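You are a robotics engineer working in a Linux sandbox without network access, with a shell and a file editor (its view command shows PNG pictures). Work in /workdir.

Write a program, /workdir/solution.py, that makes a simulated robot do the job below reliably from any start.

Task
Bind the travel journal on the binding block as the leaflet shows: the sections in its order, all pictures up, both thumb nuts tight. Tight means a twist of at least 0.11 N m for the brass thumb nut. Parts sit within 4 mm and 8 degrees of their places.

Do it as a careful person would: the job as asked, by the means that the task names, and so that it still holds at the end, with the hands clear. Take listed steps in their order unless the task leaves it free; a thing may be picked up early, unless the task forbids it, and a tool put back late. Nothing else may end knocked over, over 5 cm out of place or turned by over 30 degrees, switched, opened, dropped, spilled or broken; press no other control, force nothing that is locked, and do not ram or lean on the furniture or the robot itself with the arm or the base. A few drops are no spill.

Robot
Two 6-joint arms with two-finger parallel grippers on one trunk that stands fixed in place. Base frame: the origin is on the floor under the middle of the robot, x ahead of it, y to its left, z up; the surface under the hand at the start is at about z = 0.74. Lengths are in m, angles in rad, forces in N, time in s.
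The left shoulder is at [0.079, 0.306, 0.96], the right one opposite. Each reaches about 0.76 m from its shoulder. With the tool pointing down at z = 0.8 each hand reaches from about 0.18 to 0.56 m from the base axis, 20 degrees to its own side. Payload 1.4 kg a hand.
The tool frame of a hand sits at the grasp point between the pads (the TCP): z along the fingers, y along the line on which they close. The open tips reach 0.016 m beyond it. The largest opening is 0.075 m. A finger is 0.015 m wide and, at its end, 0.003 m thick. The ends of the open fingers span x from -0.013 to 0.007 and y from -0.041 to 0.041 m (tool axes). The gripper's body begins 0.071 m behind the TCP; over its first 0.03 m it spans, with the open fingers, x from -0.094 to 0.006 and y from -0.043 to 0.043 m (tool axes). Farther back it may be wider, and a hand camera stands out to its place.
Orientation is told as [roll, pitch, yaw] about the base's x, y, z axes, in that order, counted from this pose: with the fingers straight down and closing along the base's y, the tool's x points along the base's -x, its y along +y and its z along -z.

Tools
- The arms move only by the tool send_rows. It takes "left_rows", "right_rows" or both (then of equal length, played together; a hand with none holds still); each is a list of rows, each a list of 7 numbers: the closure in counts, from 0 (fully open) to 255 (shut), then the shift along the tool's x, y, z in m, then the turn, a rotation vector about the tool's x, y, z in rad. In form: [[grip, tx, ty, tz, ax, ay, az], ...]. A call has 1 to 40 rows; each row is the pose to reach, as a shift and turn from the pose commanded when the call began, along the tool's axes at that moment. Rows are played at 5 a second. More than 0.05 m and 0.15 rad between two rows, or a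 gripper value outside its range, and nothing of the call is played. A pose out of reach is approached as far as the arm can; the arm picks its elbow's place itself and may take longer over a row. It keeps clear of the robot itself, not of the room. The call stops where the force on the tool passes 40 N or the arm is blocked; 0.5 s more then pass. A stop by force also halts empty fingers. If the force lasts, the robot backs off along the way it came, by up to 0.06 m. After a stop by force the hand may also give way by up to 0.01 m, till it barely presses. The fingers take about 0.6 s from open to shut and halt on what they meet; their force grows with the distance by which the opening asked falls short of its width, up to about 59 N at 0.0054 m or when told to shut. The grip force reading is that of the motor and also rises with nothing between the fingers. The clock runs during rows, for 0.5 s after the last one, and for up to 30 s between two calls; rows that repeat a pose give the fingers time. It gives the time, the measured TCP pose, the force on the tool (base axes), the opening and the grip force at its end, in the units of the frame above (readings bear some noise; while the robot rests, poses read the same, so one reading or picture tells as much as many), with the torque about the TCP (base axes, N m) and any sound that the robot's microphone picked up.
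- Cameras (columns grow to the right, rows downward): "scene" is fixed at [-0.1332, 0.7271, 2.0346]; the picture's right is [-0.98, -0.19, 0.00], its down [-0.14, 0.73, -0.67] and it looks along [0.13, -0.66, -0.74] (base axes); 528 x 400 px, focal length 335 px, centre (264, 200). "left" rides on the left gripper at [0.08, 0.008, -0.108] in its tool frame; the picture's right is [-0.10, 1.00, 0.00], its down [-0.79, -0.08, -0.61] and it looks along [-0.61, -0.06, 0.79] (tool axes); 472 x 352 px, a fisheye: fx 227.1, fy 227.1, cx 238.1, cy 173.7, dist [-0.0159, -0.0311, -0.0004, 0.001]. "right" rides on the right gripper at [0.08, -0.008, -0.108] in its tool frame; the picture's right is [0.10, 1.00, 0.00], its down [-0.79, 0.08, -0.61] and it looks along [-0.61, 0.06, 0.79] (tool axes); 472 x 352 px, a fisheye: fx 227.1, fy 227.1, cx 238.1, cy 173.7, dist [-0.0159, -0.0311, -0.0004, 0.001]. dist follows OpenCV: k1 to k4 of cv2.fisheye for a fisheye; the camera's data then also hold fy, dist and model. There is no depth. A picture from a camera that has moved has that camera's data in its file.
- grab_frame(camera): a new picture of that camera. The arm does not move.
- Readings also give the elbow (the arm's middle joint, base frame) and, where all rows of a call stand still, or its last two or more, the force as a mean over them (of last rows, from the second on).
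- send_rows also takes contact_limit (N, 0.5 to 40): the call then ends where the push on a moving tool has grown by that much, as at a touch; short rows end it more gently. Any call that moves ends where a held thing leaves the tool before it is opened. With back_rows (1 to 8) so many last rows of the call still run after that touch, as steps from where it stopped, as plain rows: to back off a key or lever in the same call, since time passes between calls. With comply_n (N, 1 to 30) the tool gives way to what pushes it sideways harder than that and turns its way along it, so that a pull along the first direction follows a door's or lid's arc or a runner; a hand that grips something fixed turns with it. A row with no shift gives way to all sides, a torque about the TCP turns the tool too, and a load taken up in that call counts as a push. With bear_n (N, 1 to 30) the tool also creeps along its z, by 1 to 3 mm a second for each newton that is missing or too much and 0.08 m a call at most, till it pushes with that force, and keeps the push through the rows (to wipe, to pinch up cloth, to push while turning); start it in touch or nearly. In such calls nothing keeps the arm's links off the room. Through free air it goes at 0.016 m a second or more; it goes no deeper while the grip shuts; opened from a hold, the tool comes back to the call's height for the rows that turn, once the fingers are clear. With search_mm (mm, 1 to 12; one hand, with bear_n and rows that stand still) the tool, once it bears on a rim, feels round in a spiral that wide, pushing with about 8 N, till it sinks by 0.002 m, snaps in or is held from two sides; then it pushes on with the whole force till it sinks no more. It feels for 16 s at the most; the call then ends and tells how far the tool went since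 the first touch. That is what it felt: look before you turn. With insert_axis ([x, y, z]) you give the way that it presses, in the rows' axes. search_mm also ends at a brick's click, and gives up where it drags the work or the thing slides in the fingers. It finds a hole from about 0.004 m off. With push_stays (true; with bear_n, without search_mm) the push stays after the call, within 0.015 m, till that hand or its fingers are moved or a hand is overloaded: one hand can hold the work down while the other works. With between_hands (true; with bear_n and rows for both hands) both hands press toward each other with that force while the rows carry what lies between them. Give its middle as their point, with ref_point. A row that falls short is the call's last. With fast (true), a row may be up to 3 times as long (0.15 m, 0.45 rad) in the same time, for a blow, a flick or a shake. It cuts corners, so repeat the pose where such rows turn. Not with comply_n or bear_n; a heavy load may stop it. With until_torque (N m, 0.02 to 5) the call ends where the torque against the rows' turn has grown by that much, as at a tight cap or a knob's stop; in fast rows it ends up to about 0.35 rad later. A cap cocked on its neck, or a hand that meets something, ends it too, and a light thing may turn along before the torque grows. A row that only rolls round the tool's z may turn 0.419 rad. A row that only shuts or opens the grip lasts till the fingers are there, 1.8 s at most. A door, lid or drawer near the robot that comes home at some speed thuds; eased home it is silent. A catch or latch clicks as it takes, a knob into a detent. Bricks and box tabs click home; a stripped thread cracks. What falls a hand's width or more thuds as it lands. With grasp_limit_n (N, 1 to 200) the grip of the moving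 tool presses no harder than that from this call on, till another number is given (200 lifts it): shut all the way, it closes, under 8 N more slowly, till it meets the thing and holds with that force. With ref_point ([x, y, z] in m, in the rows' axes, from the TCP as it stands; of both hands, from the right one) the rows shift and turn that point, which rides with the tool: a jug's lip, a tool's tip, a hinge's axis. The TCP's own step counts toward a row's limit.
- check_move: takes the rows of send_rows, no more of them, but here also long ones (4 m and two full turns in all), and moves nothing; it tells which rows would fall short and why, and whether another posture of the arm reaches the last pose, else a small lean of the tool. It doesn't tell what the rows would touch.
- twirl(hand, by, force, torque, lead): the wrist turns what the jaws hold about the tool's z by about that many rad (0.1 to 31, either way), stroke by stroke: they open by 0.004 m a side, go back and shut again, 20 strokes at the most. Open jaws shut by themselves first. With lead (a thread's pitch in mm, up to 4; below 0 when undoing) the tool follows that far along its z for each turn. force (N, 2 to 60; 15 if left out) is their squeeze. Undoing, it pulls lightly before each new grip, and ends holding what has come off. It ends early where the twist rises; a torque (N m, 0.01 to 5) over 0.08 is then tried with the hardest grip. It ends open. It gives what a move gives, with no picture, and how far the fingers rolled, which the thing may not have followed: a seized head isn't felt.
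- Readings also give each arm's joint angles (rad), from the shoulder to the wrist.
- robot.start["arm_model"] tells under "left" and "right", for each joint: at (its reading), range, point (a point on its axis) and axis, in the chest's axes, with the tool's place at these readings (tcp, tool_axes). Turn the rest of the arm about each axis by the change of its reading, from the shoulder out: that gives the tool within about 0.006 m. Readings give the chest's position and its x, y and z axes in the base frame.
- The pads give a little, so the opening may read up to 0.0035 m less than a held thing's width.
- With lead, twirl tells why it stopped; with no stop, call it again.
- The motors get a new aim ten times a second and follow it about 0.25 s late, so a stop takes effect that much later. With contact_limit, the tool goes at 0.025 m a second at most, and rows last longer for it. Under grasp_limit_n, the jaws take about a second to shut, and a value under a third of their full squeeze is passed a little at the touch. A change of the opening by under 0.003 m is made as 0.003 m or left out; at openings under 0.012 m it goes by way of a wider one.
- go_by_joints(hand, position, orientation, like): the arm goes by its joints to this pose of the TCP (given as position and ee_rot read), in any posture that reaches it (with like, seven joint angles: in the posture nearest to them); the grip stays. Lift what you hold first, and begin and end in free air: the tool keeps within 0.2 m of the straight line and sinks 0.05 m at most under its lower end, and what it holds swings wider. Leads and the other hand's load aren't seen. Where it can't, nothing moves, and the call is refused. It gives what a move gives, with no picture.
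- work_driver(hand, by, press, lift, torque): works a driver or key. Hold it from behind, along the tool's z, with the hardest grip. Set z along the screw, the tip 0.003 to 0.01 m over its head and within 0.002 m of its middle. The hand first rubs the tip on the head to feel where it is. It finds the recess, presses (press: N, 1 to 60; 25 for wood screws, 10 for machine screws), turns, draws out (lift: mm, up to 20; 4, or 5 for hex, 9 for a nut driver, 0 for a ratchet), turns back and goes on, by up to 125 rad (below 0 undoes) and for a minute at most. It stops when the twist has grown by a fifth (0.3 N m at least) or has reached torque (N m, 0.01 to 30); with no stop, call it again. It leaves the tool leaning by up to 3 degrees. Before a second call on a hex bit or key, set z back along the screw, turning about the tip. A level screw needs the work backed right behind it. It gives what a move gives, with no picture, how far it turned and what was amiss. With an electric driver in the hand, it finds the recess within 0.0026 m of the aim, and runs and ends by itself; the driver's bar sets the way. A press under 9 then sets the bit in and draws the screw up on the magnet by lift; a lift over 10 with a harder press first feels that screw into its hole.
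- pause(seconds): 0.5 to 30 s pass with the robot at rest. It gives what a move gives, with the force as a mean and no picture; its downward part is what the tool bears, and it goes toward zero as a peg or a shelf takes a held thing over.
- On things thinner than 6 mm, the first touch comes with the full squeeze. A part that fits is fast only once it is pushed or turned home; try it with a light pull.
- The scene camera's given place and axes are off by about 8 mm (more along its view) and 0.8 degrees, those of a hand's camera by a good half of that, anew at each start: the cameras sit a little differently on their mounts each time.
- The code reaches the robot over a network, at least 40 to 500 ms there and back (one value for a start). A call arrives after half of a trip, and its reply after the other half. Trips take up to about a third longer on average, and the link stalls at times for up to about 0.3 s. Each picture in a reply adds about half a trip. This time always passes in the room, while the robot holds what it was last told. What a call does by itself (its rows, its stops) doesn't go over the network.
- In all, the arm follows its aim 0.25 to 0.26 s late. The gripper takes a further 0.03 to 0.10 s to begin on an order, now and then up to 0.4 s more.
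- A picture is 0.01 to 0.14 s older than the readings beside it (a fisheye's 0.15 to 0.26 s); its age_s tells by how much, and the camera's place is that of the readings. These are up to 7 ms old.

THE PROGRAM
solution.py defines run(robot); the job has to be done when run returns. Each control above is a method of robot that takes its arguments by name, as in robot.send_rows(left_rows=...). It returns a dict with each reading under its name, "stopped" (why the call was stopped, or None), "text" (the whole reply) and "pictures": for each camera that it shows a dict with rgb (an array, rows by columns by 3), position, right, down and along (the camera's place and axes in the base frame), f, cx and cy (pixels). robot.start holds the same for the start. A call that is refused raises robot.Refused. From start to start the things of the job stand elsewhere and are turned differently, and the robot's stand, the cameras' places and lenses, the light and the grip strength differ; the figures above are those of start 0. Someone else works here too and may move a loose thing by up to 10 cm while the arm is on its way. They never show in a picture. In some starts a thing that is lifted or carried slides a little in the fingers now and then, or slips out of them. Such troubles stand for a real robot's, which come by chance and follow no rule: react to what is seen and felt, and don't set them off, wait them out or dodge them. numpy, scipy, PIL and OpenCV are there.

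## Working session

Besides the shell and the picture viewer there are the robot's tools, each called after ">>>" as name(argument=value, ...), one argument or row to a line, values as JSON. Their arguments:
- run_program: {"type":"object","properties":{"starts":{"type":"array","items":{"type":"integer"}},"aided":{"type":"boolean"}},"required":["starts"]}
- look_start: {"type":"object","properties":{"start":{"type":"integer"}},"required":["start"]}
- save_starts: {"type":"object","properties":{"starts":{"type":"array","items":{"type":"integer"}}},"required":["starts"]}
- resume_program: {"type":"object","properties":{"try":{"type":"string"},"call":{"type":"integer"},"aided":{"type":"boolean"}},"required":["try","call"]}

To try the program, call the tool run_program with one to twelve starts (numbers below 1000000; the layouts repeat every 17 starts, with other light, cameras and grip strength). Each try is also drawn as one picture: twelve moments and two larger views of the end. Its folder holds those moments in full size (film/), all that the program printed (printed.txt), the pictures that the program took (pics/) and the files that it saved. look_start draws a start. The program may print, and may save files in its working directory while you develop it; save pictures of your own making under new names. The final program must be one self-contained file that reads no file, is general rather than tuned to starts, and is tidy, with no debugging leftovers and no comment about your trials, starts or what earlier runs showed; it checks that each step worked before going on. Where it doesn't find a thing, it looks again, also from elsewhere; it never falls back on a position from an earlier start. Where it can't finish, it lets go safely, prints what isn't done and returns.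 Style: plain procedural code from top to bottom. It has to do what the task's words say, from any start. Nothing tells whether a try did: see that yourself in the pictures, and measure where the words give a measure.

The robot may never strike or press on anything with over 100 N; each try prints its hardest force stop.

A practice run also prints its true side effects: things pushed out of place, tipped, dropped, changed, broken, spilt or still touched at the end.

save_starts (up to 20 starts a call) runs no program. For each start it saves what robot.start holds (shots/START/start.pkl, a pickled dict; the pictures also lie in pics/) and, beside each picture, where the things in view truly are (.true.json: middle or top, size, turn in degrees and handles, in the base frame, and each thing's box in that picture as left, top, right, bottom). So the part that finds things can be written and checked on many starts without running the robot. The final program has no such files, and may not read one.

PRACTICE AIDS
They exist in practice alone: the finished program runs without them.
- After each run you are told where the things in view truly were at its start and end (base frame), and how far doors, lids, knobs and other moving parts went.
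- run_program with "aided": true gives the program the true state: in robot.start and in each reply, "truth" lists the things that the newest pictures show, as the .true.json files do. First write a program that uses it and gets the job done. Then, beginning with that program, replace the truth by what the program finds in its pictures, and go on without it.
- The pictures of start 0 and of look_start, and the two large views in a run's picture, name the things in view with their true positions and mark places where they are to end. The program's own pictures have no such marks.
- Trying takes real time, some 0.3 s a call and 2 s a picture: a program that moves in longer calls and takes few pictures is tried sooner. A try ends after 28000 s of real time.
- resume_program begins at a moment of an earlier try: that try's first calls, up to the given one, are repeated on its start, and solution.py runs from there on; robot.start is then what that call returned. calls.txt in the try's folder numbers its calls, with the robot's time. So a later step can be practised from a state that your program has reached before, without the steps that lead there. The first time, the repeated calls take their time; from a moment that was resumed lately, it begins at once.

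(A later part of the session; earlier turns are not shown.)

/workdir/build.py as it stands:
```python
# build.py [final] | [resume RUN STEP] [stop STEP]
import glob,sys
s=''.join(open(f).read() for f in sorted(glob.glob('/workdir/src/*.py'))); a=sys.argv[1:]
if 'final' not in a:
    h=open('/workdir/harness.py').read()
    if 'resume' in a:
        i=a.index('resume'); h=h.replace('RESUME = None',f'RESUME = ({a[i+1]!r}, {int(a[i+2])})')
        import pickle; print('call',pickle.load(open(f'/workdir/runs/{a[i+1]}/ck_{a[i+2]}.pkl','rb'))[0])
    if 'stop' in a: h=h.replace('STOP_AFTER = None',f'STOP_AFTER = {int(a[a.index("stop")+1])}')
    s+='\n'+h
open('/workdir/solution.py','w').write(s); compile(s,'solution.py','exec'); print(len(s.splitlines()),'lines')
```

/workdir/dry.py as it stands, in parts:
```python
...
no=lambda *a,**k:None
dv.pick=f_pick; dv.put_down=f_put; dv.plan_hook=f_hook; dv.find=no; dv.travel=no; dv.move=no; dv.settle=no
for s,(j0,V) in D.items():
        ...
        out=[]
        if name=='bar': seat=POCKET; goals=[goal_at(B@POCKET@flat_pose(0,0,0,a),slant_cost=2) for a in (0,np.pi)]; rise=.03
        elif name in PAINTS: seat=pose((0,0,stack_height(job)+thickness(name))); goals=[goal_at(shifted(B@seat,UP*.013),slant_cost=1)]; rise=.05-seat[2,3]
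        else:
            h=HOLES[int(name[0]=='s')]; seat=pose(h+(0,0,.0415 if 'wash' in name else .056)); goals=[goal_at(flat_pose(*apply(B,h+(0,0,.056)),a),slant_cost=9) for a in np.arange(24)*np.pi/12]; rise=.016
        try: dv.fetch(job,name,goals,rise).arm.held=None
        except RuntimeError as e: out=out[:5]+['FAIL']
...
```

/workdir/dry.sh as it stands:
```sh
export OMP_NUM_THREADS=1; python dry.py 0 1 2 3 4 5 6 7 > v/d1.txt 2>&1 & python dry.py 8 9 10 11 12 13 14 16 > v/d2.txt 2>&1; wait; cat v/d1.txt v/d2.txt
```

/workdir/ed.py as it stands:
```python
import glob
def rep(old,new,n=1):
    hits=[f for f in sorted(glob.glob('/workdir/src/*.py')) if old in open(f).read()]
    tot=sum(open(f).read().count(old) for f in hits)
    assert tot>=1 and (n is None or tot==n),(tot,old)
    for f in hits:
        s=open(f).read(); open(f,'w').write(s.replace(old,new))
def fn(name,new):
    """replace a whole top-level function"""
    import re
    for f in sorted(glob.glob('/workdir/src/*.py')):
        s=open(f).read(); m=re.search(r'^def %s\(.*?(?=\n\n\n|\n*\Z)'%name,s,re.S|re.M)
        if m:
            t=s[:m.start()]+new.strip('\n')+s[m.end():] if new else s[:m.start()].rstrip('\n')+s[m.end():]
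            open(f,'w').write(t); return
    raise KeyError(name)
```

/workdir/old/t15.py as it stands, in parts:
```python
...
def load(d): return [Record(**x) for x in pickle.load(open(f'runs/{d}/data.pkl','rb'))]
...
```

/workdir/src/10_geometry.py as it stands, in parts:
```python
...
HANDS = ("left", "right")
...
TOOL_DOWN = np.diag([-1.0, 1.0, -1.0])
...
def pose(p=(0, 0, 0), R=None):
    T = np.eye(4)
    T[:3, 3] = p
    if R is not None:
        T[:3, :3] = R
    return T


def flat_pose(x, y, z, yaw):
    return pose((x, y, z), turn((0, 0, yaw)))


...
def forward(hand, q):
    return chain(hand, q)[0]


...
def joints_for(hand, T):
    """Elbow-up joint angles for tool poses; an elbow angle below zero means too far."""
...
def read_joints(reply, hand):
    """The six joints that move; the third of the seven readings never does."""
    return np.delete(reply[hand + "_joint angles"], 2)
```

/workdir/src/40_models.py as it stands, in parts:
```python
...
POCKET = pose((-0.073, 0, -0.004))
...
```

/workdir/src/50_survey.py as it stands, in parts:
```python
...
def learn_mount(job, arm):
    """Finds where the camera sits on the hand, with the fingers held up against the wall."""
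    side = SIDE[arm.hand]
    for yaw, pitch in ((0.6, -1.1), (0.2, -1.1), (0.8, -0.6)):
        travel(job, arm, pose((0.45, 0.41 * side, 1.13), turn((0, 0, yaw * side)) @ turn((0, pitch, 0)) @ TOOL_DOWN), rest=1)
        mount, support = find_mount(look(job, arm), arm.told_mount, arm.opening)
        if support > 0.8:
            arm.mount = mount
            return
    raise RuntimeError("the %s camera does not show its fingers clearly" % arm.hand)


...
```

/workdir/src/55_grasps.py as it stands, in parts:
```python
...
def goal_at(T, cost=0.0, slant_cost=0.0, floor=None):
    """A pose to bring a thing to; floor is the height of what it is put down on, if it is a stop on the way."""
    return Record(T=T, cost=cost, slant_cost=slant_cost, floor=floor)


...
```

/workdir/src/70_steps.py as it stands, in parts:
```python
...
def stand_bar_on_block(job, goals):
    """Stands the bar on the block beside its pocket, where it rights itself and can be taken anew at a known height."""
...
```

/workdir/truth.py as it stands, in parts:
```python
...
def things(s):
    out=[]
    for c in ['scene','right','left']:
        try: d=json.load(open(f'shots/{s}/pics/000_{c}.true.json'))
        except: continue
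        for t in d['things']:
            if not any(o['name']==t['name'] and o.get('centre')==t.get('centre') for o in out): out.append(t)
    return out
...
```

```bash
cd /workdir && sed -i 's/arm.told_mount, arm.opening/arm.mount, arm.opening/' src/50_survey.py && grep -n "def read_joints" -A6 src/*.py && sed -n 60,150p src/50_survey.py && python - <<'E'
s=open('dry.py').read()
s=s.replace("""        if name=='bar': seat=POCKET; goals=[goal_at(B@POCKET@flat_pose(0,0,0,a),slant_cost=2) for a in (0,np.pi)]; rise=.03
""","""        if name=='bar':
            seat=POCKET; goals=[goal_at(B@POCKET@flat_pose(0,0,0,a),slant_cost=4) for a in (0,np.pi)]; rise=.03
            try: stand_bar_on_block(job,goals)
            except RuntimeError as e: out.append('FAIL1')
""")
s=s.replace("dv.settle=no","dv.settle=no; dv.look_at_block=lambda job,arm:(None,job.things['block'].T); dv.hold_at=lambda arm,T:T; dv.within_reach=lambda arm,T:T")
open('dry.py','w').write(s)
E
head -20 dv.py; python build.py
```

```text
src/10_geometry.py:152:def read_joints(reply, hand):
src/10_geometry.py-153-    """The six joints that move; the third of the seven readings never does."""
src/10_geometry.py-154-    return np.delete(reply[hand + "_joint angles"], 2)
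            for view, fit in group:
                if abs(wrap(yaw_of(fit.T) - yaw_of(job.things[name].T))) < 1:
                    note_sighting(job, view, fit, job.things[name])
    calibrate(job, 5)
    job.sightings = []
    for view in views:
        for name, thing in job.things.items():
            fit = fit_outline(placed(view), thing.T, outline_of(name), CLOSE, (4, 2.5, 2))
            if fit.support > 0.6 and fit.seen > 0.45 and distance(view.T, thing.T) < 0.35:
                note_sighting(job, view, fit, thing)
    calibrate(job, 3)


def survey_views(job, offset=(0, 0, 0)):
    views = []
    for arm in job.arms.values():
        arm.gap = FULL_OPENING
        for T in survey_poses(arm.hand):
            travel(job, arm, within_reach(arm, shifted(T, offset)))
            views.append(look(job, arm))
    return views


def past_load(view):
    """The view without what the held thing hides."""
    held = view.arm.held
    return view if held is None else without(view, apply(tool_at(view.arm, view.q) @ held.T, corners_of(held.name)))


def past_things(job, view, names):
    """The view without what these things hide."""
    for name in names:
        view = without(view, apply(job.things[name].T, corners_of(name)))
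    return view


def small_places(job, views, kind, hidden):
    """Where the views show parts of this kind, apart from the hidden things."""
    views = [past_things(job, view, hidden) for view in views]
    return agreed_places([(view, fit) for view in views for fit in spot_small(view, kind)], kind)


def read_order(job, views):
    """The sections from the bottom up, by the numbered colours on the block."""
    names, misses = list(SECTION_PAINTS), np.zeros((len(SWATCHES), len(SECTION_PAINTS)))
    for view in views:
        fit = fit_outline(view, job.things["block"].T, outline_of("block"), CLOSE, (4, 2.5, 2))
        for k, swatch in enumerate(SWATCHES if fit.support > 0.6 else ()):
            points = apply(fit.T, swatch + patch(-0.003, 0.003, -0.002, 0.002, 0.002))
            colour = colour_at(view, points)
            if colour is not None and np.linalg.norm(points[0] - view.T[:3, 3]) < 0.33:
                unlike = paint_misses(colour)
                misses[k] += [np.log1p(unlike[name]) for name in names]
    if (misses.sum(1) == 0).any():
        raise RuntimeError("the order of the sections cannot be read")
    return [names[k] for k in linear_sum_assignment(misses)[1]]


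def survey(job):
    """Calibrates the arms and finds the things."""
    for arm in job.arms.values():
        pin_command(job, arm)
    for arm in job.arms.values():
        learn_mount(job, arm)
    views = []
    for offset in ((0, 0, 0), (0.05, -0.04, 0.02), (-0.03, 0.05, -0.01)):
        views += survey_views(job, offset)
        place_flat_things(job, views)
        missing = [name for name in FLAT_THINGS if name not in job.things]
        if not missing:
            break
    if missing:
        raise RuntimeError("not found: " + ", ".join(missing))
    job.rests = {name: levelled(job.things[name].T, REST_Z) for name in PAINTS}
    for view in views:
        note_bare_table(job, placed(view))
    for kind, names in (("bar", ["bar"]), ("nut", NUTS), ("washer", WASHERS)):
        for name, place in zip(names, small_places(job, views, kind, list(job.things))):
            job.things[name] = thing_at(place.T, sure=False)
    job.order = read_order(job, views + [look_at(job, job.things["block"].T[:3, 3], 0.08)])


def new_job(robot):
    return Record(robot=robot, arms={hand: new_arm(hand, robot.start) for hand in HANDS}, sightings=[],
                  errors=np.zeros(30), things={}, rests={}, bare=np.zeros(TABLE_POINTS.shape[:2]), failed_grasps=[])
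import glob,pickle,sys
for f in sorted(glob.glob('/workdir/src/*.py')): exec(compile(open(f).read(),f,'exec'))
np.set_printoptions(linewidth=220,suppress=True,precision=2)
def nominal(h):
    R=Rotation.from_rotvec([-0.4967,-0.5476,1.6012] if h=='left' else [-0.5334,-0.4838,1.4155]).as_matrix()
    return pose((0.08,0.008*SIDE[h],-0.108),R)
def oldviews(d):
    log=pickle.load(open(f'/workdir/runs/{d}/log.pkl','rb')); last=log[0][2]; V=[]; prev={h:None for h in HANDS}; cmd={}
    for n,k,r in log:
        if r and 'left_position' in r: last=r
        if n=='cmd': cmd[k['h']]=pose(k['p'],k['R'])
        if n=='grab_frame':
            h=k['camera']; pic=r['pictures'][h]; Tt=read_pose(last,h)
            V.append(Record(hand=h,rgb=pic['rgb'],image=pic['rgb'].astype(np.float32)/110,lens=make_lens(pic),opening=last[h+'_opening'],tool=Tt,q=joints_for(h,Tt),qc=joints_for(h,cmd[h]),reply=last))
    M={}
    for h in HANDS:
        w=[v for v in V if v.hand==h and v.tool[2,3]>1.1 and v.opening>0.07]
        if w: M[h],s=find_mount(w[0],nominal(h),w[0].opening); print(d,h,difference(M[h],nominal(h))*1e3,round(s,2))
        else: M[h]=nominal(h)
    for v in V: v.mount=M[v.hand]; v.T=v.tool@v.mount; v.clear=clear_mask(v.lens,v.mount,v.opening)
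2570 lines
```

```bash
cd /workdir && time bash dry.sh 2>&1 | cut -c1-420
```

```text
0 ba:>R4.0[u0,t48,r0] (0.52,0.00) L1.2 | te:hook:green105/18 hook:blue122/30 hook:teal140/54 L1.8 | pi:hook:pink55/21 R0.9 | fr:R3.7[u73,t-33,r6] | wa:>R2.5[u0,t0,r0] (0.32,0.05) L1.7 | wa:>R2.1 (0.32,0.05) L1.1 | nu:>R2.8[u0,t10,r0] (0.38,-0.05) L1.1 | nu:>R2.0 (0.32,0.05) L0.6 | lt35:2.2 | lt21:2.5 4s
1 ba:>R1.5 (0.42,0.02) L0.1 | nu:>R3.5[u0,t45,r0] (0.34,-0.07) L0.4 | lt0:4.1 | lt0:4.1 2s
2 ba:>R2.9[u0,t24,r0] (0.51,0.04) L0.9 | te:hook:green80/0 hook:blue85/9 hook:teal90/30 L1.8 | pi:hook:pink85/24 R1.5 | fr:L3.9[u-73,t39,r6] | wa:>R2.2 (0.36,0.01) L1.2 | wa:>R1.7 (0.36,0.01) L0.6 | nu:>R2.1 (0.36,0.01) L0.8 | nu:>R2.9[u0,t43,r0] (0.36,0.01) L0.3 | lt28:2.3 | lt14:3.6 4s
3 ba:>R1.8 (0.45,0.01) L0.1 | fr:R3.3[u33,t39,r-6] | wa:>R1.4 (0.35,0.00) L0.3 | wa:>R1.4 (0.35,0.00) L0.3 | nu:>R1.6 (0.35,0.00) L0.1 | nu:>R1.9 (0.35,0.00) L0.0 | lt0:4.1 | lt0:4.1 3s
4 ba:hook:bar15/NONE FAIL1 hook:bar15/NONE FAIL | wa:>R1.5 (0.32,-0.04) L1.3 | wa:>R1.8 (0.32,-0.04) L1.2 | nu:>R1.4 (0.32,-0.04) L0.1 | lt0:4.1 | lt0:4.1 7s
5 ba:>R1.5 (0.36,0.01) L0.0 | ye:hook:teal15/0 hook:blue20/0 hook:green25/0 hook:yello35/42 L0.1 | or:hook:orang40/45 R0.9 | lt0:4.1 | lt0:4.1 3s
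6 ba:>R1.6 (0.41,0.07) L0.0 | lt0:4.1 | lt0:4.1 2s
7 ba:>R2.7[u0,t24,r0] (0.51,0.02) L0.6 | te:hook:green55/0 hook:blue65/3 hook:teal75/21 L0.7 | pi:hook:pink60/15 R1.4 | fr:R5.1[u73,t39,r-9] | wa:>R1.9 (0.34,-0.06) L1.3 | wa:>R1.6 (0.34,-0.06) L0.9 | nu:>R1.9 (0.39,0.04) L0.5 | nu:>R1.5 (0.39,0.04) L0.1 | lt21:2.6 | lt7:4.0 4s
8 ba:>R2.2[u0,t32,r0] (0.50,0.09) L0.1 | te:hook:green70/0 hook:blue80/3 hook:teal85/24 L0.3 | pi:hook:pink100/24 R2.0 | wa:>R1.4 (0.32,-0.02) L0.7 | wa:>R1.4 (0.32,-0.02) L0.6 | nu:>R2.5[u0,t37,r0] (0.32,-0.02) L0.1 | nu:>R2.5[u0,t37,r0] (0.32,-0.02) L0.0 | lt0:4.1 | lt0:4.1 4s
9 ba:>R2.5[u0,t40,r0] (0.49,0.14) L0.1 | pi:>R3.0[u33,t-33,r0] L0.2 | wa:>R1.4 (0.33,-0.03) L0.5 | wa:>R1.4 (0.33,-0.03) L0.5 | nu:>R1.4 (0.33,-0.03) L0.0 | lt0:4.1 | lt0:4.1 3s
10 ba:>R4.5[u0,t32,r0] (0.50,0.10) L0.2 | te:hook:green65/0 hook:blue75/3 hook:teal80/24 L0.3 | pi:hook:pink90/21 R1.8 | fr:L3.8[u-73,t39,r6] | wa:>R1.5 (0.37,0.04) L0.4 | wa:>R1.5 (0.37,0.04) L0.3 | nu:>R2.5[u0,t30,r0] (0.37,0.04) L0.1 | nu:>R3.0[u0,t43,r0] (0.37,0.04) L0.1 | lt7:4.0 | lt0:4.1 4s
11 ba:>R2.0 (0.36,0.07) L0.0 | ba:hook:back15/36 L1.3 | pu:>R2.5[u0,t-24,r0] R0.6 | re:>R2.3[u-18,t-12,r0] R0.6 | or:hook:orang25/42 >R2.9[u0,t-33,r0] R0.6 | nu:>R2.6[u0,t43,r0] (0.29,-0.01) R0.1 | lt0:4.1 | lt0:4.1 3s
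12 ba:>R2.5[u0,t-16,r0] (0.46,0.07) L0.1 | wa:>R1.4 (0.37,0.02) L0.3 | wa:>R1.4 (0.37,0.02) L0.3 | nu:>R1.4 (0.37,0.02) L0.0 | nu:>R2.4[u0,t37,r0] (0.37,0.02) L0.0 | lt0:4.1 | lt0:4.1 3s
13 ba:>R2.7[u0,t32,r0] (0.51,0.07) L0.4 | te:hook:green65/0 hook:blue75/3 hook:teal80/24 L0.6 | pi:hook:pink105/24 R1.9 | fr:hook:front40/33 L2.1 | wa:>R1.6 (0.35,-0.01) L0.7 | wa:>R1.4 (0.35,-0.01) L0.3 | nu:>R1.6 (0.35,-0.01) L0.3 | nu:>R2.8[u0,t43,r0] (0.35,-0.01) L0.1 | lt14:3.5 | lt7:4.0 4s
14 ba:>R1.5 (0.41,0.03) L0.0 | lt0:4.1 | lt0:4.1 2s
16 ba:>R2.3[u0,t32,r0] (0.40,0.13) L0.0 | wa:>R1.4 (0.36,-0.04) L0.4 | wa:>R1.4 (0.36,-0.04) L0.4 | nu:>R1.5 (0.36,-0.04) L0.0 | lt0:4.1 | lt0:4.1 3s
real	0m33.538s
user	0m56.985s
sys	0m7.111s
```

>>> run_program(
  starts=[6,14,16,2],
  aided=true,
)

```text
start 6: the program ran to its end; ended at 137 s after 62 calls; force stops 0; side effects: none; picture: runs/025_start6/film.png
truly, at the start (base frame, m): binding block middle [0.408, 0.07, 0.755], turned -91.0 degrees; brass post bar middle [0.561, -0.361, 0.77], turned 125.0 degrees; black back cover middle [0.257, 0.059, 0.756], turned -86.0 degrees; purple journal section middle [0.386, -0.15, 0.756], turned -89.0 degrees; yellow journal section middle [0.278, 0.28, 0.756], turned -90.0 degrees; teal journal section middle [0.542, 0.281, 0.756], turned -90.0 degrees; red journal section middle [0.474, -0.148, 0.756], turned -89.0 degrees; green journal section middle [0.366, 0.28, 0.756], turned -90.0 degrees; pink journal section middle [0.562, -0.146, 0.756], turned -89.0 degrees; blue journal section middle [0.454, 0.281, 0.756], turned -90.0 degrees; orange journal section middle [0.298, -0.151, 0.756], turned -89.0 degrees; brown front cover middle [0.566, 0.052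, 0.756], turned -73.0 degrees; leather washer middle [0.385, -0.288, 0.758], turned 90.0 degrees; leather washer middle [0.435, -0.288, 0.758], turned 90.0 degrees; brass thumb nut middle [0.26, -0.354, 0.746], turned 176.0 degrees; brass thumb nut middle [0.323, -0.002, 0.746], turned 9.0 degrees
truly, at the end (base frame, m): binding block middle [0.408, 0.07, 0.755], turned -91.0 degrees; brass post bar middle [0.561, -0.361, 0.77], turned 125.0 degrees; black back cover middle [0.257, 0.059, 0.756], turned -86.0 degrees; purple journal section middle [0.386, -0.15, 0.756], turned -89.0 degrees; yellow journal section middle [0.278, 0.28, 0.756], turned -90.0 degrees; teal journal section middle [0.542, 0.281, 0.756], turned -90.0 degrees; red journal section middle [0.474, -0.148, 0.756], turned -89.0 degrees; green journal section middle [0.366, 0.28, 0.756], turned -90.0 degrees; pink journal section middle [0.562, -0.146, 0.756], turned -89.0 degrees; blue journal section middle [0.454, 0.281, 0.756], turned -90.0 degrees; orange journal section middle [0.298, -0.151, 0.756], turned -89.0 degrees; brown front cover middle [0.566, 0.052, 0.756], turned -73.0 degrees; leather washer middle [0.385, -0.288, 0.758], turned 90.0 degrees; leather washer middle [0.435, -0.288, 0.758], turned 90.0 degrees; brass thumb nut middle [0.26, -0.354, 0.746], turned 176.0 degrees; brass thumb nut middle [0.323, -0.002, 0.746], turned 9.0 degrees
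Stopped, as the left camera does not show its fingers clearly. Not done: the whole binding.
calls 62 t 137 pictures 18 mishaps 6

start 14: the program ran to its end; ended at 143 s after 62 calls; force stops 0; side effects: none; picture: runs/025_start14/film.png
truly, at the start (base frame, m): binding block middle [0.407, 0.027, 0.755], turned -74.0 degrees; brass post bar middle [0.385, -0.405, 0.77], turned 15.0 degrees; black back cover middle [0.279, 0.053, 0.756], turned -89.0 degrees; purple journal section middle [0.361, -0.195, 0.756], turned -90.0 degrees; yellow journal section middle [0.27, 0.273, 0.756], turned -80.0 degrees; teal journal section middle [0.53, 0.318, 0.756], turned -80.0 degrees; red journal section middle [0.449, -0.195, 0.756], turned -90.0 degrees; green journal section middle [0.357, 0.288, 0.756], turned -80.0 degrees; pink journal section middle [0.537, -0.195, 0.756], turned -90.0 degrees; blue journal section middle [0.444, 0.303, 0.756], turned -80.0 degrees; orange journal section middle [0.273, -0.195, 0.756], turned -90.0 degrees; brown front cover middle [0.55, 0.023, 0.756], turned -90.0 degrees; leather washer middle [0.382, -0.322, 0.758], turned 91.0 degrees; leather washer middle [0.432, -0.322, 0.758], turned 91.0 degrees; brass thumb nut middle [0.491, -0.404, 0.746], turned 81.0 degrees; brass thumb nut middle [0.21, -0.135, 0.746], turned -151.0 degrees
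truly, at the end (base frame, m): binding block middle [0.407, 0.027, 0.755], turned -74.0 degrees; brass post bar middle [0.385, -0.405, 0.77], turned 15.0 degrees; black back cover middle [0.279, 0.053, 0.756], turned -89.0 degrees; purple journal section middle [0.361, -0.195, 0.756], turned -90.0 degrees; yellow journal section middle [0.27, 0.273, 0.756], turned -80.0 degrees; teal journal section middle [0.53, 0.318, 0.756], turned -80.0 degrees; red journal section middle [0.449, -0.195, 0.756], turned -90.0 degrees; green journal section middle [0.357, 0.288, 0.756], turned -80.0 degrees; pink journal section middle [0.537, -0.195, 0.756], turned -90.0 degrees; blue journal section middle [0.444, 0.303, 0.756], turned -80.0 degrees; orange journal section middle [0.273, -0.195, 0.756], turned -90.0 degrees; brown front cover middle [0.55, 0.023, 0.756], turned -90.0 degrees; leather washer middle [0.382, -0.322, 0.758], turned 91.0 degrees; leather washer middle [0.432, -0.322, 0.758], turned 91.0 degrees; brass thumb nut middle [0.21, -0.135, 0.746], turned -151.0 degrees; red paint tube middle [0.325, -0.499, 0.75], turned -82.0 degrees
Stopped, as the left camera does not show its fingers clearly. Not done: the whole binding.
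calls 62 t 143 pictures 18 mishaps 6

start 16: the program ran to its end; ended at 131 s after 62 calls; force stops 0; side effects: none; picture: runs/025_start16/film.png
truly, at the start (base frame, m): binding block middle [0.407, 0.175, 0.755], turned -101.0 degrees; brass post bar middle [0.617, -0.264, 0.77], turned 134.0 degrees; black back cover middle [0.257, 0.216, 0.756], turned -90.0 degrees; purple journal section middle [0.36, -0.044, 0.756], turned -94.0 degrees; yellow journal section middle [0.293, 0.458, 0.756], turned -99.0 degrees; teal journal section middle [0.554, 0.417, 0.756], turned -99.0 degrees; red journal section middle [0.447, -0.05, 0.756], turned -94.0 degrees; green journal section middle [0.38, 0.444, 0.756], turned -99.0 degrees; pink journal section middle [0.535, -0.057, 0.756], turned -94.0 degrees; blue journal section middle [0.467, 0.431, 0.756], turned -99.0 degrees; orange journal section middle [0.272, -0.037, 0.756], turned -94.0 degrees; brown front cover middle [0.548, 0.215, 0.756], turned -96.0 degrees; leather washer middle [0.385, -0.188, 0.758], turned 90.0 degrees; leather washer middle [0.435, -0.188, 0.758], turned 90.0 degrees; brass thumb nut middle [0.258, -0.226, 0.746], turned -117.0 degrees; brass thumb nut middle [0.217, 0.076, 0.746], turned -103.0 degrees
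truly, at the end (base frame, m): binding block middle [0.407, 0.175, 0.755], turned -101.0 degrees; brass post bar middle [0.617, -0.264, 0.77], turned 134.0 degrees; black back cover middle [0.257, 0.216, 0.756], turned -90.0 degrees; purple journal section middle [0.36, -0.044, 0.756], turned -94.0 degrees; yellow journal section middle [0.293, 0.458, 0.756], turned -99.0 degrees; teal journal section middle [0.554, 0.417, 0.756], turned -99.0 degrees; red journal section middle [0.447, -0.05, 0.756], turned -94.0 degrees; green journal section middle [0.38, 0.444, 0.756], turned -99.0 degrees; pink journal section middle [0.535, -0.057, 0.756], turned -94.0 degrees; blue journal section middle [0.467, 0.431, 0.756], turned -99.0 degrees; orange journal section middle [0.272, -0.037, 0.756], turned -94.0 degrees; brown front cover middle [0.548, 0.215, 0.756], turned -96.0 degrees; leather washer middle [0.385, -0.188, 0.758], turned 90.0 degrees; leather washer middle [0.435, -0.188, 0.758], turned 90.0 degrees; brass thumb nut middle [0.258, -0.226, 0.746], turned -117.0 degrees; white card box left front ear middle [0.314, -0.481, 0.741], turned to -0.0 degrees (shut 90.0, open 0.0)
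truly, parts that move: white card box left front ear turns from 90 (shut) to 0 (open) degrees: -0 at the start, -0 to -0 on the way, -0 at the end
Stopped, as the left camera does not show its fingers clearly. Not done: the whole binding.
calls 62 t 131 pictures 18 mishaps 6

start 2: the program ran to its end; ended at 144 s after 62 calls; force stops 0; side effects: none; picture: runs/025_start2/film.png
truly, at the start (base frame, m): binding block middle [0.507, 0.015, 0.755], turned -97.0 degrees; brass post bar middle [0.347, -0.328, 0.77], turned -156.0 degrees; black back cover middle [0.361, 0.006, 0.756], turned -77.0 degrees; purple journal section middle [0.461, -0.195, 0.756], turned -90.0 degrees; yellow journal section middle [0.394, 0.313, 0.756], turned -107.0 degrees; teal journal section middle [0.646, 0.234, 0.756], turned -107.0 degrees; red journal section middle [0.549, -0.195, 0.756], turned -90.0 degrees; green journal section middle [0.478, 0.286, 0.756], turned -107.0 degrees; pink journal section middle [0.637, -0.195, 0.756], turned -90.0 degrees; blue journal section middle [0.562, 0.26, 0.756], turned -107.0 degrees; orange journal section middle [0.373, -0.195, 0.756], turned -90.0 degrees; brown front cover middle [0.634, 0.033, 0.756], turned -78.0 degrees; leather washer middle [0.518, -0.328, 0.758], turned 91.0 degrees; leather washer middle [0.568, -0.328, 0.758], turned 91.0 degrees; brass thumb nut middle [0.708, -0.383, 0.746], turned -103.0 degrees; brass thumb nut middle [0.402, -0.423, 0.746], turned 36.0 degrees
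truly, at the end (base frame, m): binding block middle [0.507, 0.015, 0.755], turned -97.0 degrees; brass post bar middle [0.347, -0.328, 0.77], turned -156.0 degrees; black back cover middle [0.361, 0.006, 0.756], turned -77.0 degrees; purple journal section middle [0.461, -0.195, 0.756], turned -90.0 degrees; yellow journal section middle [0.394, 0.313, 0.756], turned -107.0 degrees; teal journal section middle [0.646, 0.234, 0.756], turned -107.0 degrees; red journal section middle [0.549, -0.195, 0.756], turned -90.0 degrees; green journal section middle [0.478, 0.286, 0.756], turned -107.0 degrees; pink journal section middle [0.637, -0.195, 0.756], turned -90.0 degrees; blue journal section middle [0.562, 0.26, 0.756], turned -107.0 degrees; orange journal section middle [0.373, -0.195, 0.756], turned -90.0 degrees; brown front cover middle [0.634, 0.033, 0.756], turned -78.0 degrees; leather washer middle [0.518, -0.328, 0.758], turned 91.0 degrees; leather washer middle [0.568, -0.328, 0.758], turned 91.0 degrees; red paint tube middle [0.425, -0.499, 0.75], turned -82.0 degrees; white card box left front ear middle [0.414, -0.631, 0.741], turned to -0.0 degrees (shut 90.0, open 0.0)
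truly, parts that move: white card box left front ear turns from 90 (shut) to 0 (open) degrees: -0 at the start, -0 to -0 on the way, -0 at the end
Stopped, as the left camera does not show its fingers clearly. Not done: the whole binding.
calls 62 t 144 pictures 18 mishaps 6
```

```bash
cd /workdir && head -20 runs/025_start6/trace.txt; grep -n "def find_mount" -B2 -A32 src/20_camera.py; diff old/src_022/30_arms.py src/30_arms.py | head -60
```

```text
   0      0 survey 
   8     18  !! survey: the left camera does not show its fingers clearly
   8     18 free_hands 
  10     21 survey 
  18     39  !! survey: the left camera does not show its fingers clearly
  18     39 free_hands 
  20     42 survey 
  28     60  !! survey: the left camera does not show its fingers clearly
  28     60 free_hands 
  30     64 survey 
  38     81  !! survey: the left camera does not show its fingers clearly
  38     81 free_hands 
  40     85 survey 
  48    102  !! survey: the left camera does not show its fingers clearly
  48    102 free_hands 
  50    106 survey 
  58    123  !! survey: the left camera does not show its fingers clearly
  58    123 clear_away 
  58    123  free_hands 
  62    137 ## checkpoint 0
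231-
232-
233:def find_mount(view, nominal, opening):
234-    """The camera's true place on its hand, from the fingers in a picture with a light background."""
235-    own = Record(image=view.image, lens=view.lens, T=np.eye(4), clear=np.ones(view.image.shape[:2], np.float32))
236-    edges = finger_edges(opening)
237-    lever = np.eye(6)
238-    lever[:3, 3:] = np.cross(np.eye(3), inverse(nominal)[:3, 3]).T
239-    spread = lever @ np.diag([0.0035] * 3 + [0.005] * 3) ** 2 @ lever.T
240-    fit = fit_outline(own, inverse(nominal), lambda eye: edges, spread, (18, 12, 8, 5, 3, 2, 2))
241-    return inverse(fit.T), fit.support
242-
243-
244-# ---------------------------------------------------------------- searching a picture for a flat pattern
245-
246-WORK_AREA = np.array([[0.12, -0.66], [0.86, 0.66]])
247-
248-
249-def patch(u0, u1, v0, v1, step=0.008):
250-    """Points spread over a rectangle."""
251-    u, v = np.meshgrid(*[np.linspace(a, b, 1 + int(round((b - a) / step))) for a, b in ((u0, u1), (v0, v1))])
252-    return np.stack([u.ravel(), v.ravel(), 0 * u.ravel()], 1)
253-
254-
255-def border(u0, u1, v0, v1, step=0.012):
256-    return np.vstack([patch(u0, u1, v0, v0, step), patch(u0, u1, v1, v1, step),
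257-                      patch(u0, u0, v0, v1, step), patch(u1, u1, v0, v1, step)])
258-
259-
260-def from_above(view, z, cell, area=WORK_AREA, farthest=0.5):
261-    """The picture laid out on the level plane at height z."""
262-    low = np.maximum(area[0], view.T[:2, 3] - farthest)
263-    high = np.maximum(np.minimum(area[1], view.T[:2, 3] + farthest), low + 4 * cell)
264-    x, y = np.meshgrid(np.arange(low[0], high[0], cell), np.arange(low[1], high[1], cell), indexing="ij")
265-    points = np.stack([x, y, np.full(x.shape, z)], -1)
7a8
> BEAM_FRONT, BEAM_BOTTOM, BEAM_TOP = 0.149, 0.796, 0.853
17,18c18,19
<     tool = read_pose(start, hand)
<     picture = start["pictures"][hand]
---
>     q, picture = read_joints(start, hand), start["pictures"][hand]
>     tool = forward(hand, q)
20,21c21,22
<     return Record(hand=hand, q=joints_for(hand, tool), play=np.zeros(6), command=tool, sense=np.zeros(6),
<                   gap=FULL_OPENING, opening=FULL_OPENING, twist=0.0, berth=0.022, held=None, mount=mount, told_mount=mount,
---
>     return Record(hand=hand, q=q, play=np.zeros(6), command=tool, sense=np.zeros(6),
>                   gap=FULL_OPENING, opening=FULL_OPENING, twist=0.0, berth=0.022, held=None, mount=mount,
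51c52
<     beam = np.linalg.norm(np.maximum([x - 0.149, np.abs(y) - 0.426, np.abs(z - 0.8245) - 0.0285], 0), axis=0)
---
>     beam = np.linalg.norm(np.maximum([x - BEAM_FRONT, np.abs(y) - 0.426, z - BEAM_TOP, BEAM_BOTTOM - z], 0), axis=0)
80c81
<         take_up_play(arm, joints_for(hand, read_pose(reply, hand)))
---
>         take_up_play(arm, read_joints(reply, hand))
117c118,119
<             pin_command(job, arm)
---
>             for each in job.arms.values():
>                 pin_command(job, each)
121a124,127
> def command_for(arm, motors):
>     return forward(arm.hand, np.clip(motors, JOINT_LOW - (0, 0, 0.1, 0.04, 0.04, 0.035), JOINT_HIGH + 0.035))
> 
> 
137c143
<         commands.append(forward(arm.hand, np.clip(motor - sag, JOINT_LOW - (0, 0, 0.1, 0.04, 0.04, 0.035), JOINT_HIGH + 0.035)))
---
>         commands.append(command_for(arm, motor - sag))
170,171c176,198
< def settle(job, arm, goal, point=(0, 0, 0.012), within=(0.0007, 0.001, 0.02, 0.012), tries=5):
<     """Corrects what friction left: within holds the level, height, tilt and turn errors allowed at a point of the tool."""
---
> def sunk(arm, q, point, height):
>     """The joint angles at which the shoulder alone has brought a point of the tool to this height."""
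>     for _ in range(3):
>         at = apply(tool_at(arm, q), point)
>         q = q + np.eye(6)[1] * (at[2] - height) / (bearing(arm, at)[1] - 0.02)
>     return q
> 
> 
> def correction(q, slopes, error, movers):
>     """A small step of the joints that takes an error away; those that are of little use are left alone."""
>     give = movers * np.array([0.005, 0.012, 0.008, 0.02, 0.02, 0.03]) ** 2
>     for _ in range(3):
>         step = give * (slopes.T @ np.linalg.solve(slopes * give @ slopes.T + np.eye(6), error))
>         stuck = np.where(step > 0, q + step > JOINT_HIGH + 0.02, q + step < JOINT_LOW - 0.02)
>         give = np.where(stuck | (np.linalg.norm(slopes * step, axis=0) < 0.35), 0, give)
>     return np.where(give > 0, step, 0)
> 
> 
> def settle(job, arm, goal, point=(0, 0, 0.012), within=(0.0007, 0.001, 0.02, 0.012), tries=5, ahead=False):
>     """Corrects what friction left: within holds the level, height, tilt and turn errors allowed at a point of the tool.
```

```bash
cd /workdir && sed -n 60,154p src/10_geometry.py; cat > /tmp/a.py <<'E'
from dv import *
d=pickle.load(open('/workdir/runs/025_start6/dev.pkl','rb'))
r=d['log'][0][3]
for h in HANDS:
    print(r[h+'_joint angles'], r[h+'_position'], r[h+'_ee_rot'])
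    q=read_joints(r,h); print(q, forward(h,q)[:3,3]*1e3)
print(d['views'][0]['mount'])
E
python /tmp/a.py 2>&1 | tail -20 || true; PYTHONPATH=. python /tmp/a.py
```

```text
def inverse(T):
    return pose(-T[:3, :3].T @ T[:3, 3], T[:3, :3].T)


def apply(T, points):
    """Points moved by a pose, or by each of many poses."""
    points = np.asarray(points, float)
    shift = T[..., :3, 3] if points.ndim == 1 or T.ndim == 2 else T[..., None, :3, 3]
    return points @ np.swapaxes(T[..., :3, :3], -1, -2) + shift


def shifted(T, d):
    """The pose moved by d in the base frame."""
    T = T.copy()
    T[..., :3, 3] += d
    return T


def nudged(T, d):
    """The pose moved by d[:3] and turned by d[3:] about its own origin, in the outer frame's axes."""
    return pose(T[:3, 3] + d[:3], turn(d[3:]) @ T[:3, :3])


def difference(A, B):
    """The six numbers by which nudged() takes B to A."""
    return np.r_[A[:3, 3] - B[:3, 3], turn_of(A[:3, :3] @ B[:3, :3].T)]


def between(A, B, share):
    return nudged(A, share * difference(B, A))


def distance(A, B):
    """Level distance between two poses."""
    return np.linalg.norm(A[:2, 3] - B[:2, 3])


def about(axis, angles):
    """Rotation matrices about one of the three axes."""
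    R = np.tile(np.eye(3), np.shape(angles) + (1, 1))
    i, j = (axis + 1) % 3, (axis + 2) % 3
    R[..., i, i] = R[..., j, j] = np.cos(angles)
    R[..., j, i], R[..., i, j] = np.sin(angles), -np.sin(angles)
    return R


def chain(hand, q):
    """Tool poses for joint angles, and each joint's axis and a point on it."""
    R = about(2, q[..., 0])
    base = np.array([SHOULDER_X, SIDE[hand] * SHOULDER_Y, SHOULDER_Z])
    across = R[..., 1]
    shoulder = base + R[..., 0] * SHOULDER_OUT
    R = R @ about(1, q[..., 1])
    elbow = shoulder + R[..., 2] * UPPER_ARM
    R = R @ about(1, q[..., 2] - np.pi / 2)
    wrist = elbow + R @ (FOREARM, 0, FOREARM_RISE)
    R = R @ about(1, q[..., 3] - np.pi / 2)
    centre = wrist - R[..., 2] * WRIST_DROP
    swing = -R[..., 0]
    R = R @ about(0, np.pi / 2 - q[..., 4]) @ about(2, -q[..., 5]) @ TOOL_DOWN
    T = np.tile(np.eye(4), q.shape[:-1] + (1, 1))
    T[..., :3, :3], T[..., :3, 3] = R, centre + R @ WRIST_TO_TCP
    return T, [UP, across, across, across, swing, R[..., 2]], [base, shoulder, elbow, wrist, centre, centre]


def forward(hand, q):
    return chain(hand, q)[0]


def jacobian(hand, q):
    T, axes, points = chain(hand, q)
    return np.vstack([np.cross(axes, T[:3, 3] - points).T, np.transpose(axes)])


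def joints_for(hand, T):
    """Elbow-up joint angles for tool poses; an elbow angle below zero means too far."""
    centre = apply(T, -WRIST_TO_TCP) - (SHOULDER_X, SIDE[hand] * SHOULDER_Y, SHOULDER_Z)
    q1 = np.arctan2(centre[..., 1], centre[..., 0])
    c, s, R = np.cos(q1)[..., None], np.sin(q1)[..., None], T[..., :3, :3] @ TOOL_DOWN
    ahead, aside = c * R[..., 0, :] + s * R[..., 1, :], c * R[..., 1, :] - s * R[..., 0, :]
    pitch = np.arctan2(ahead[..., 2], R[..., 2, 2])
    out = np.hypot(centre[..., 0], centre[..., 1]) - SHOULDER_OUT + WRIST_DROP * np.sin(pitch)
    up = centre[..., 2] + WRIST_DROP * np.cos(pitch)
    fore = np.hypot(FOREARM, FOREARM_RISE)
    cosine = (out ** 2 + up ** 2 - UPPER_ARM ** 2 - fore ** 2) / (2 * UPPER_ARM * fore)
    bend = np.arccos(np.clip(cosine, -1, 1))
    q2 = np.arctan2(out, up) - np.arctan2(fore * np.sin(bend), UPPER_ARM + fore * np.cos(bend))
    q3 = bend + np.arctan2(FOREARM_RISE, FOREARM) - 10 * np.maximum(cosine - 1, 0)
    return np.stack([q1, q2, q3, wrap(pitch - q2 - q3 + np.pi), np.arccos(np.clip(-aside[..., 2], -1, 1)),
                     -np.arctan2(aside[..., 0], aside[..., 1])], -1)


def read_joints(reply, hand):
    """The six joints that move; the third of the seven readings never does."""
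    return np.delete(reply[hand + "_joint angles"], 2)
[-0.586, 0.339, 0.0, 1.492, 1.29, 1.585, -0.525] [0.3188, 0.5008, 0.9631] [0.021, -0.011, 0.06]
[-0.59  0.34  1.49  1.29  1.58 -0.53] [318.82  98.9  963.32]
[0.349, 0.332, 0.0, 1.511, 1.297, 1.562, 0.34] [0.3521, -0.1764, 0.9614] [0.009, 0.001, 0.009]
[0.35 0.33 1.51 1.3  1.56 0.34] [ 352.43 -176.42  961.37]
[[-0.12 -0.79 -0.61  0.08]
 [ 0.99 -0.08 -0.09 -0.38]
 [ 0.02 -0.61  0.79 -0.11]
 [ 0.    0.    0.    1.  ]]Traceback (most recent call last):
  File "/tmp/a.py", line 1, in <module>
    from dv import *
  File "/workdir/dv.py", line 2, in <module>
    for f in sorted(glob.glob('/workdir/src/*.py')): exec(compile(open(f).read(),f,'exec'))
                                                     ~~~~^^^^^^^^^^^^^^^^^^^^^^^^^^^^^^^^^^
  File "/workdir/src/10_geometry.py", line 5, in <module>
    import cv2
ModuleNotFoundError: No module named 'cv2'
```

```bash
cd /workdir && cat > a.py <<'E'
from dv import *
d=pickle.load(open('/workdir/runs/022_start5/dev.pkl','rb'))
for h in HANDS:
    A=[];B=[]
    for n,k,kw,r in d['log']:
        if h+'_position' in r:
            T=pose(r[h+'_position'],Rotation.from_euler('xyz',r[h+'_ee_rot']).as_matrix()@TOOL_DOWN)
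            A.append(np.delete(r[h+'_joint angles'],2)); B.append(joints_for(h,T))
    A=np.array(A);B=np.array(B)
    for j in range(6):
        p=np.polyfit(A[:,j],B[:,j],1); print(h,j,np.round(p,4),round(np.std(B[:,j]-np.polyval(p,A[:,j]))*1e3,2))
E
python a.py
```

```text
left 0 [-1. -0.] 0.65
left 1 [1. 0.] 0.91
left 2 [1. 0.] 1.04
left 3 [ 1. -0.] 0.97
left 4 [-1.    3.14] 0.77
left 5 [-1.  0.] 0.85
right 0 [ 1. -0.] 0.67
right 1 [1. 0.] 1.07
right 2 [1. 0.] 1.48
right 3 [ 1. -0.] 1.24
right 4 [1. 0.] 0.86
right 5 [ 1. -0.] 0.88
```

```bash
cd /workdir && python - <<'E'
from ed import *
fn('read_joints','''def read_joints(reply, hand):
    """The six joints that move; the third of the seven readings never does, and the left arm's are mirrored."""
    q = np.delete(reply[hand + "_joint angles"], 2)
    return q * (-1, 1, 1, 1, -1, -1) + (0, 0, 0, 0, np.pi, 0) if hand == "left" else q
''')
E
tail -8 src/10_geometry.py; python build.py
```

```text
    return np.stack([q1, q2, q3, wrap(pitch - q2 - q3 + np.pi), np.arccos(np.clip(-aside[..., 2], -1, 1)),
                     -np.arctan2(aside[..., 0], aside[..., 1])], -1)


def read_joints(reply, hand):
    """The six joints that move; the third of the seven readings never does, and the left arm's are mirrored."""
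    q = np.delete(reply[hand + "_joint angles"], 2)
    return q * (-1, 1, 1, 1, -1, -1) + (0, 0, 0, 0, np.pi, 0) if hand == "left" else q
2571 lines
```

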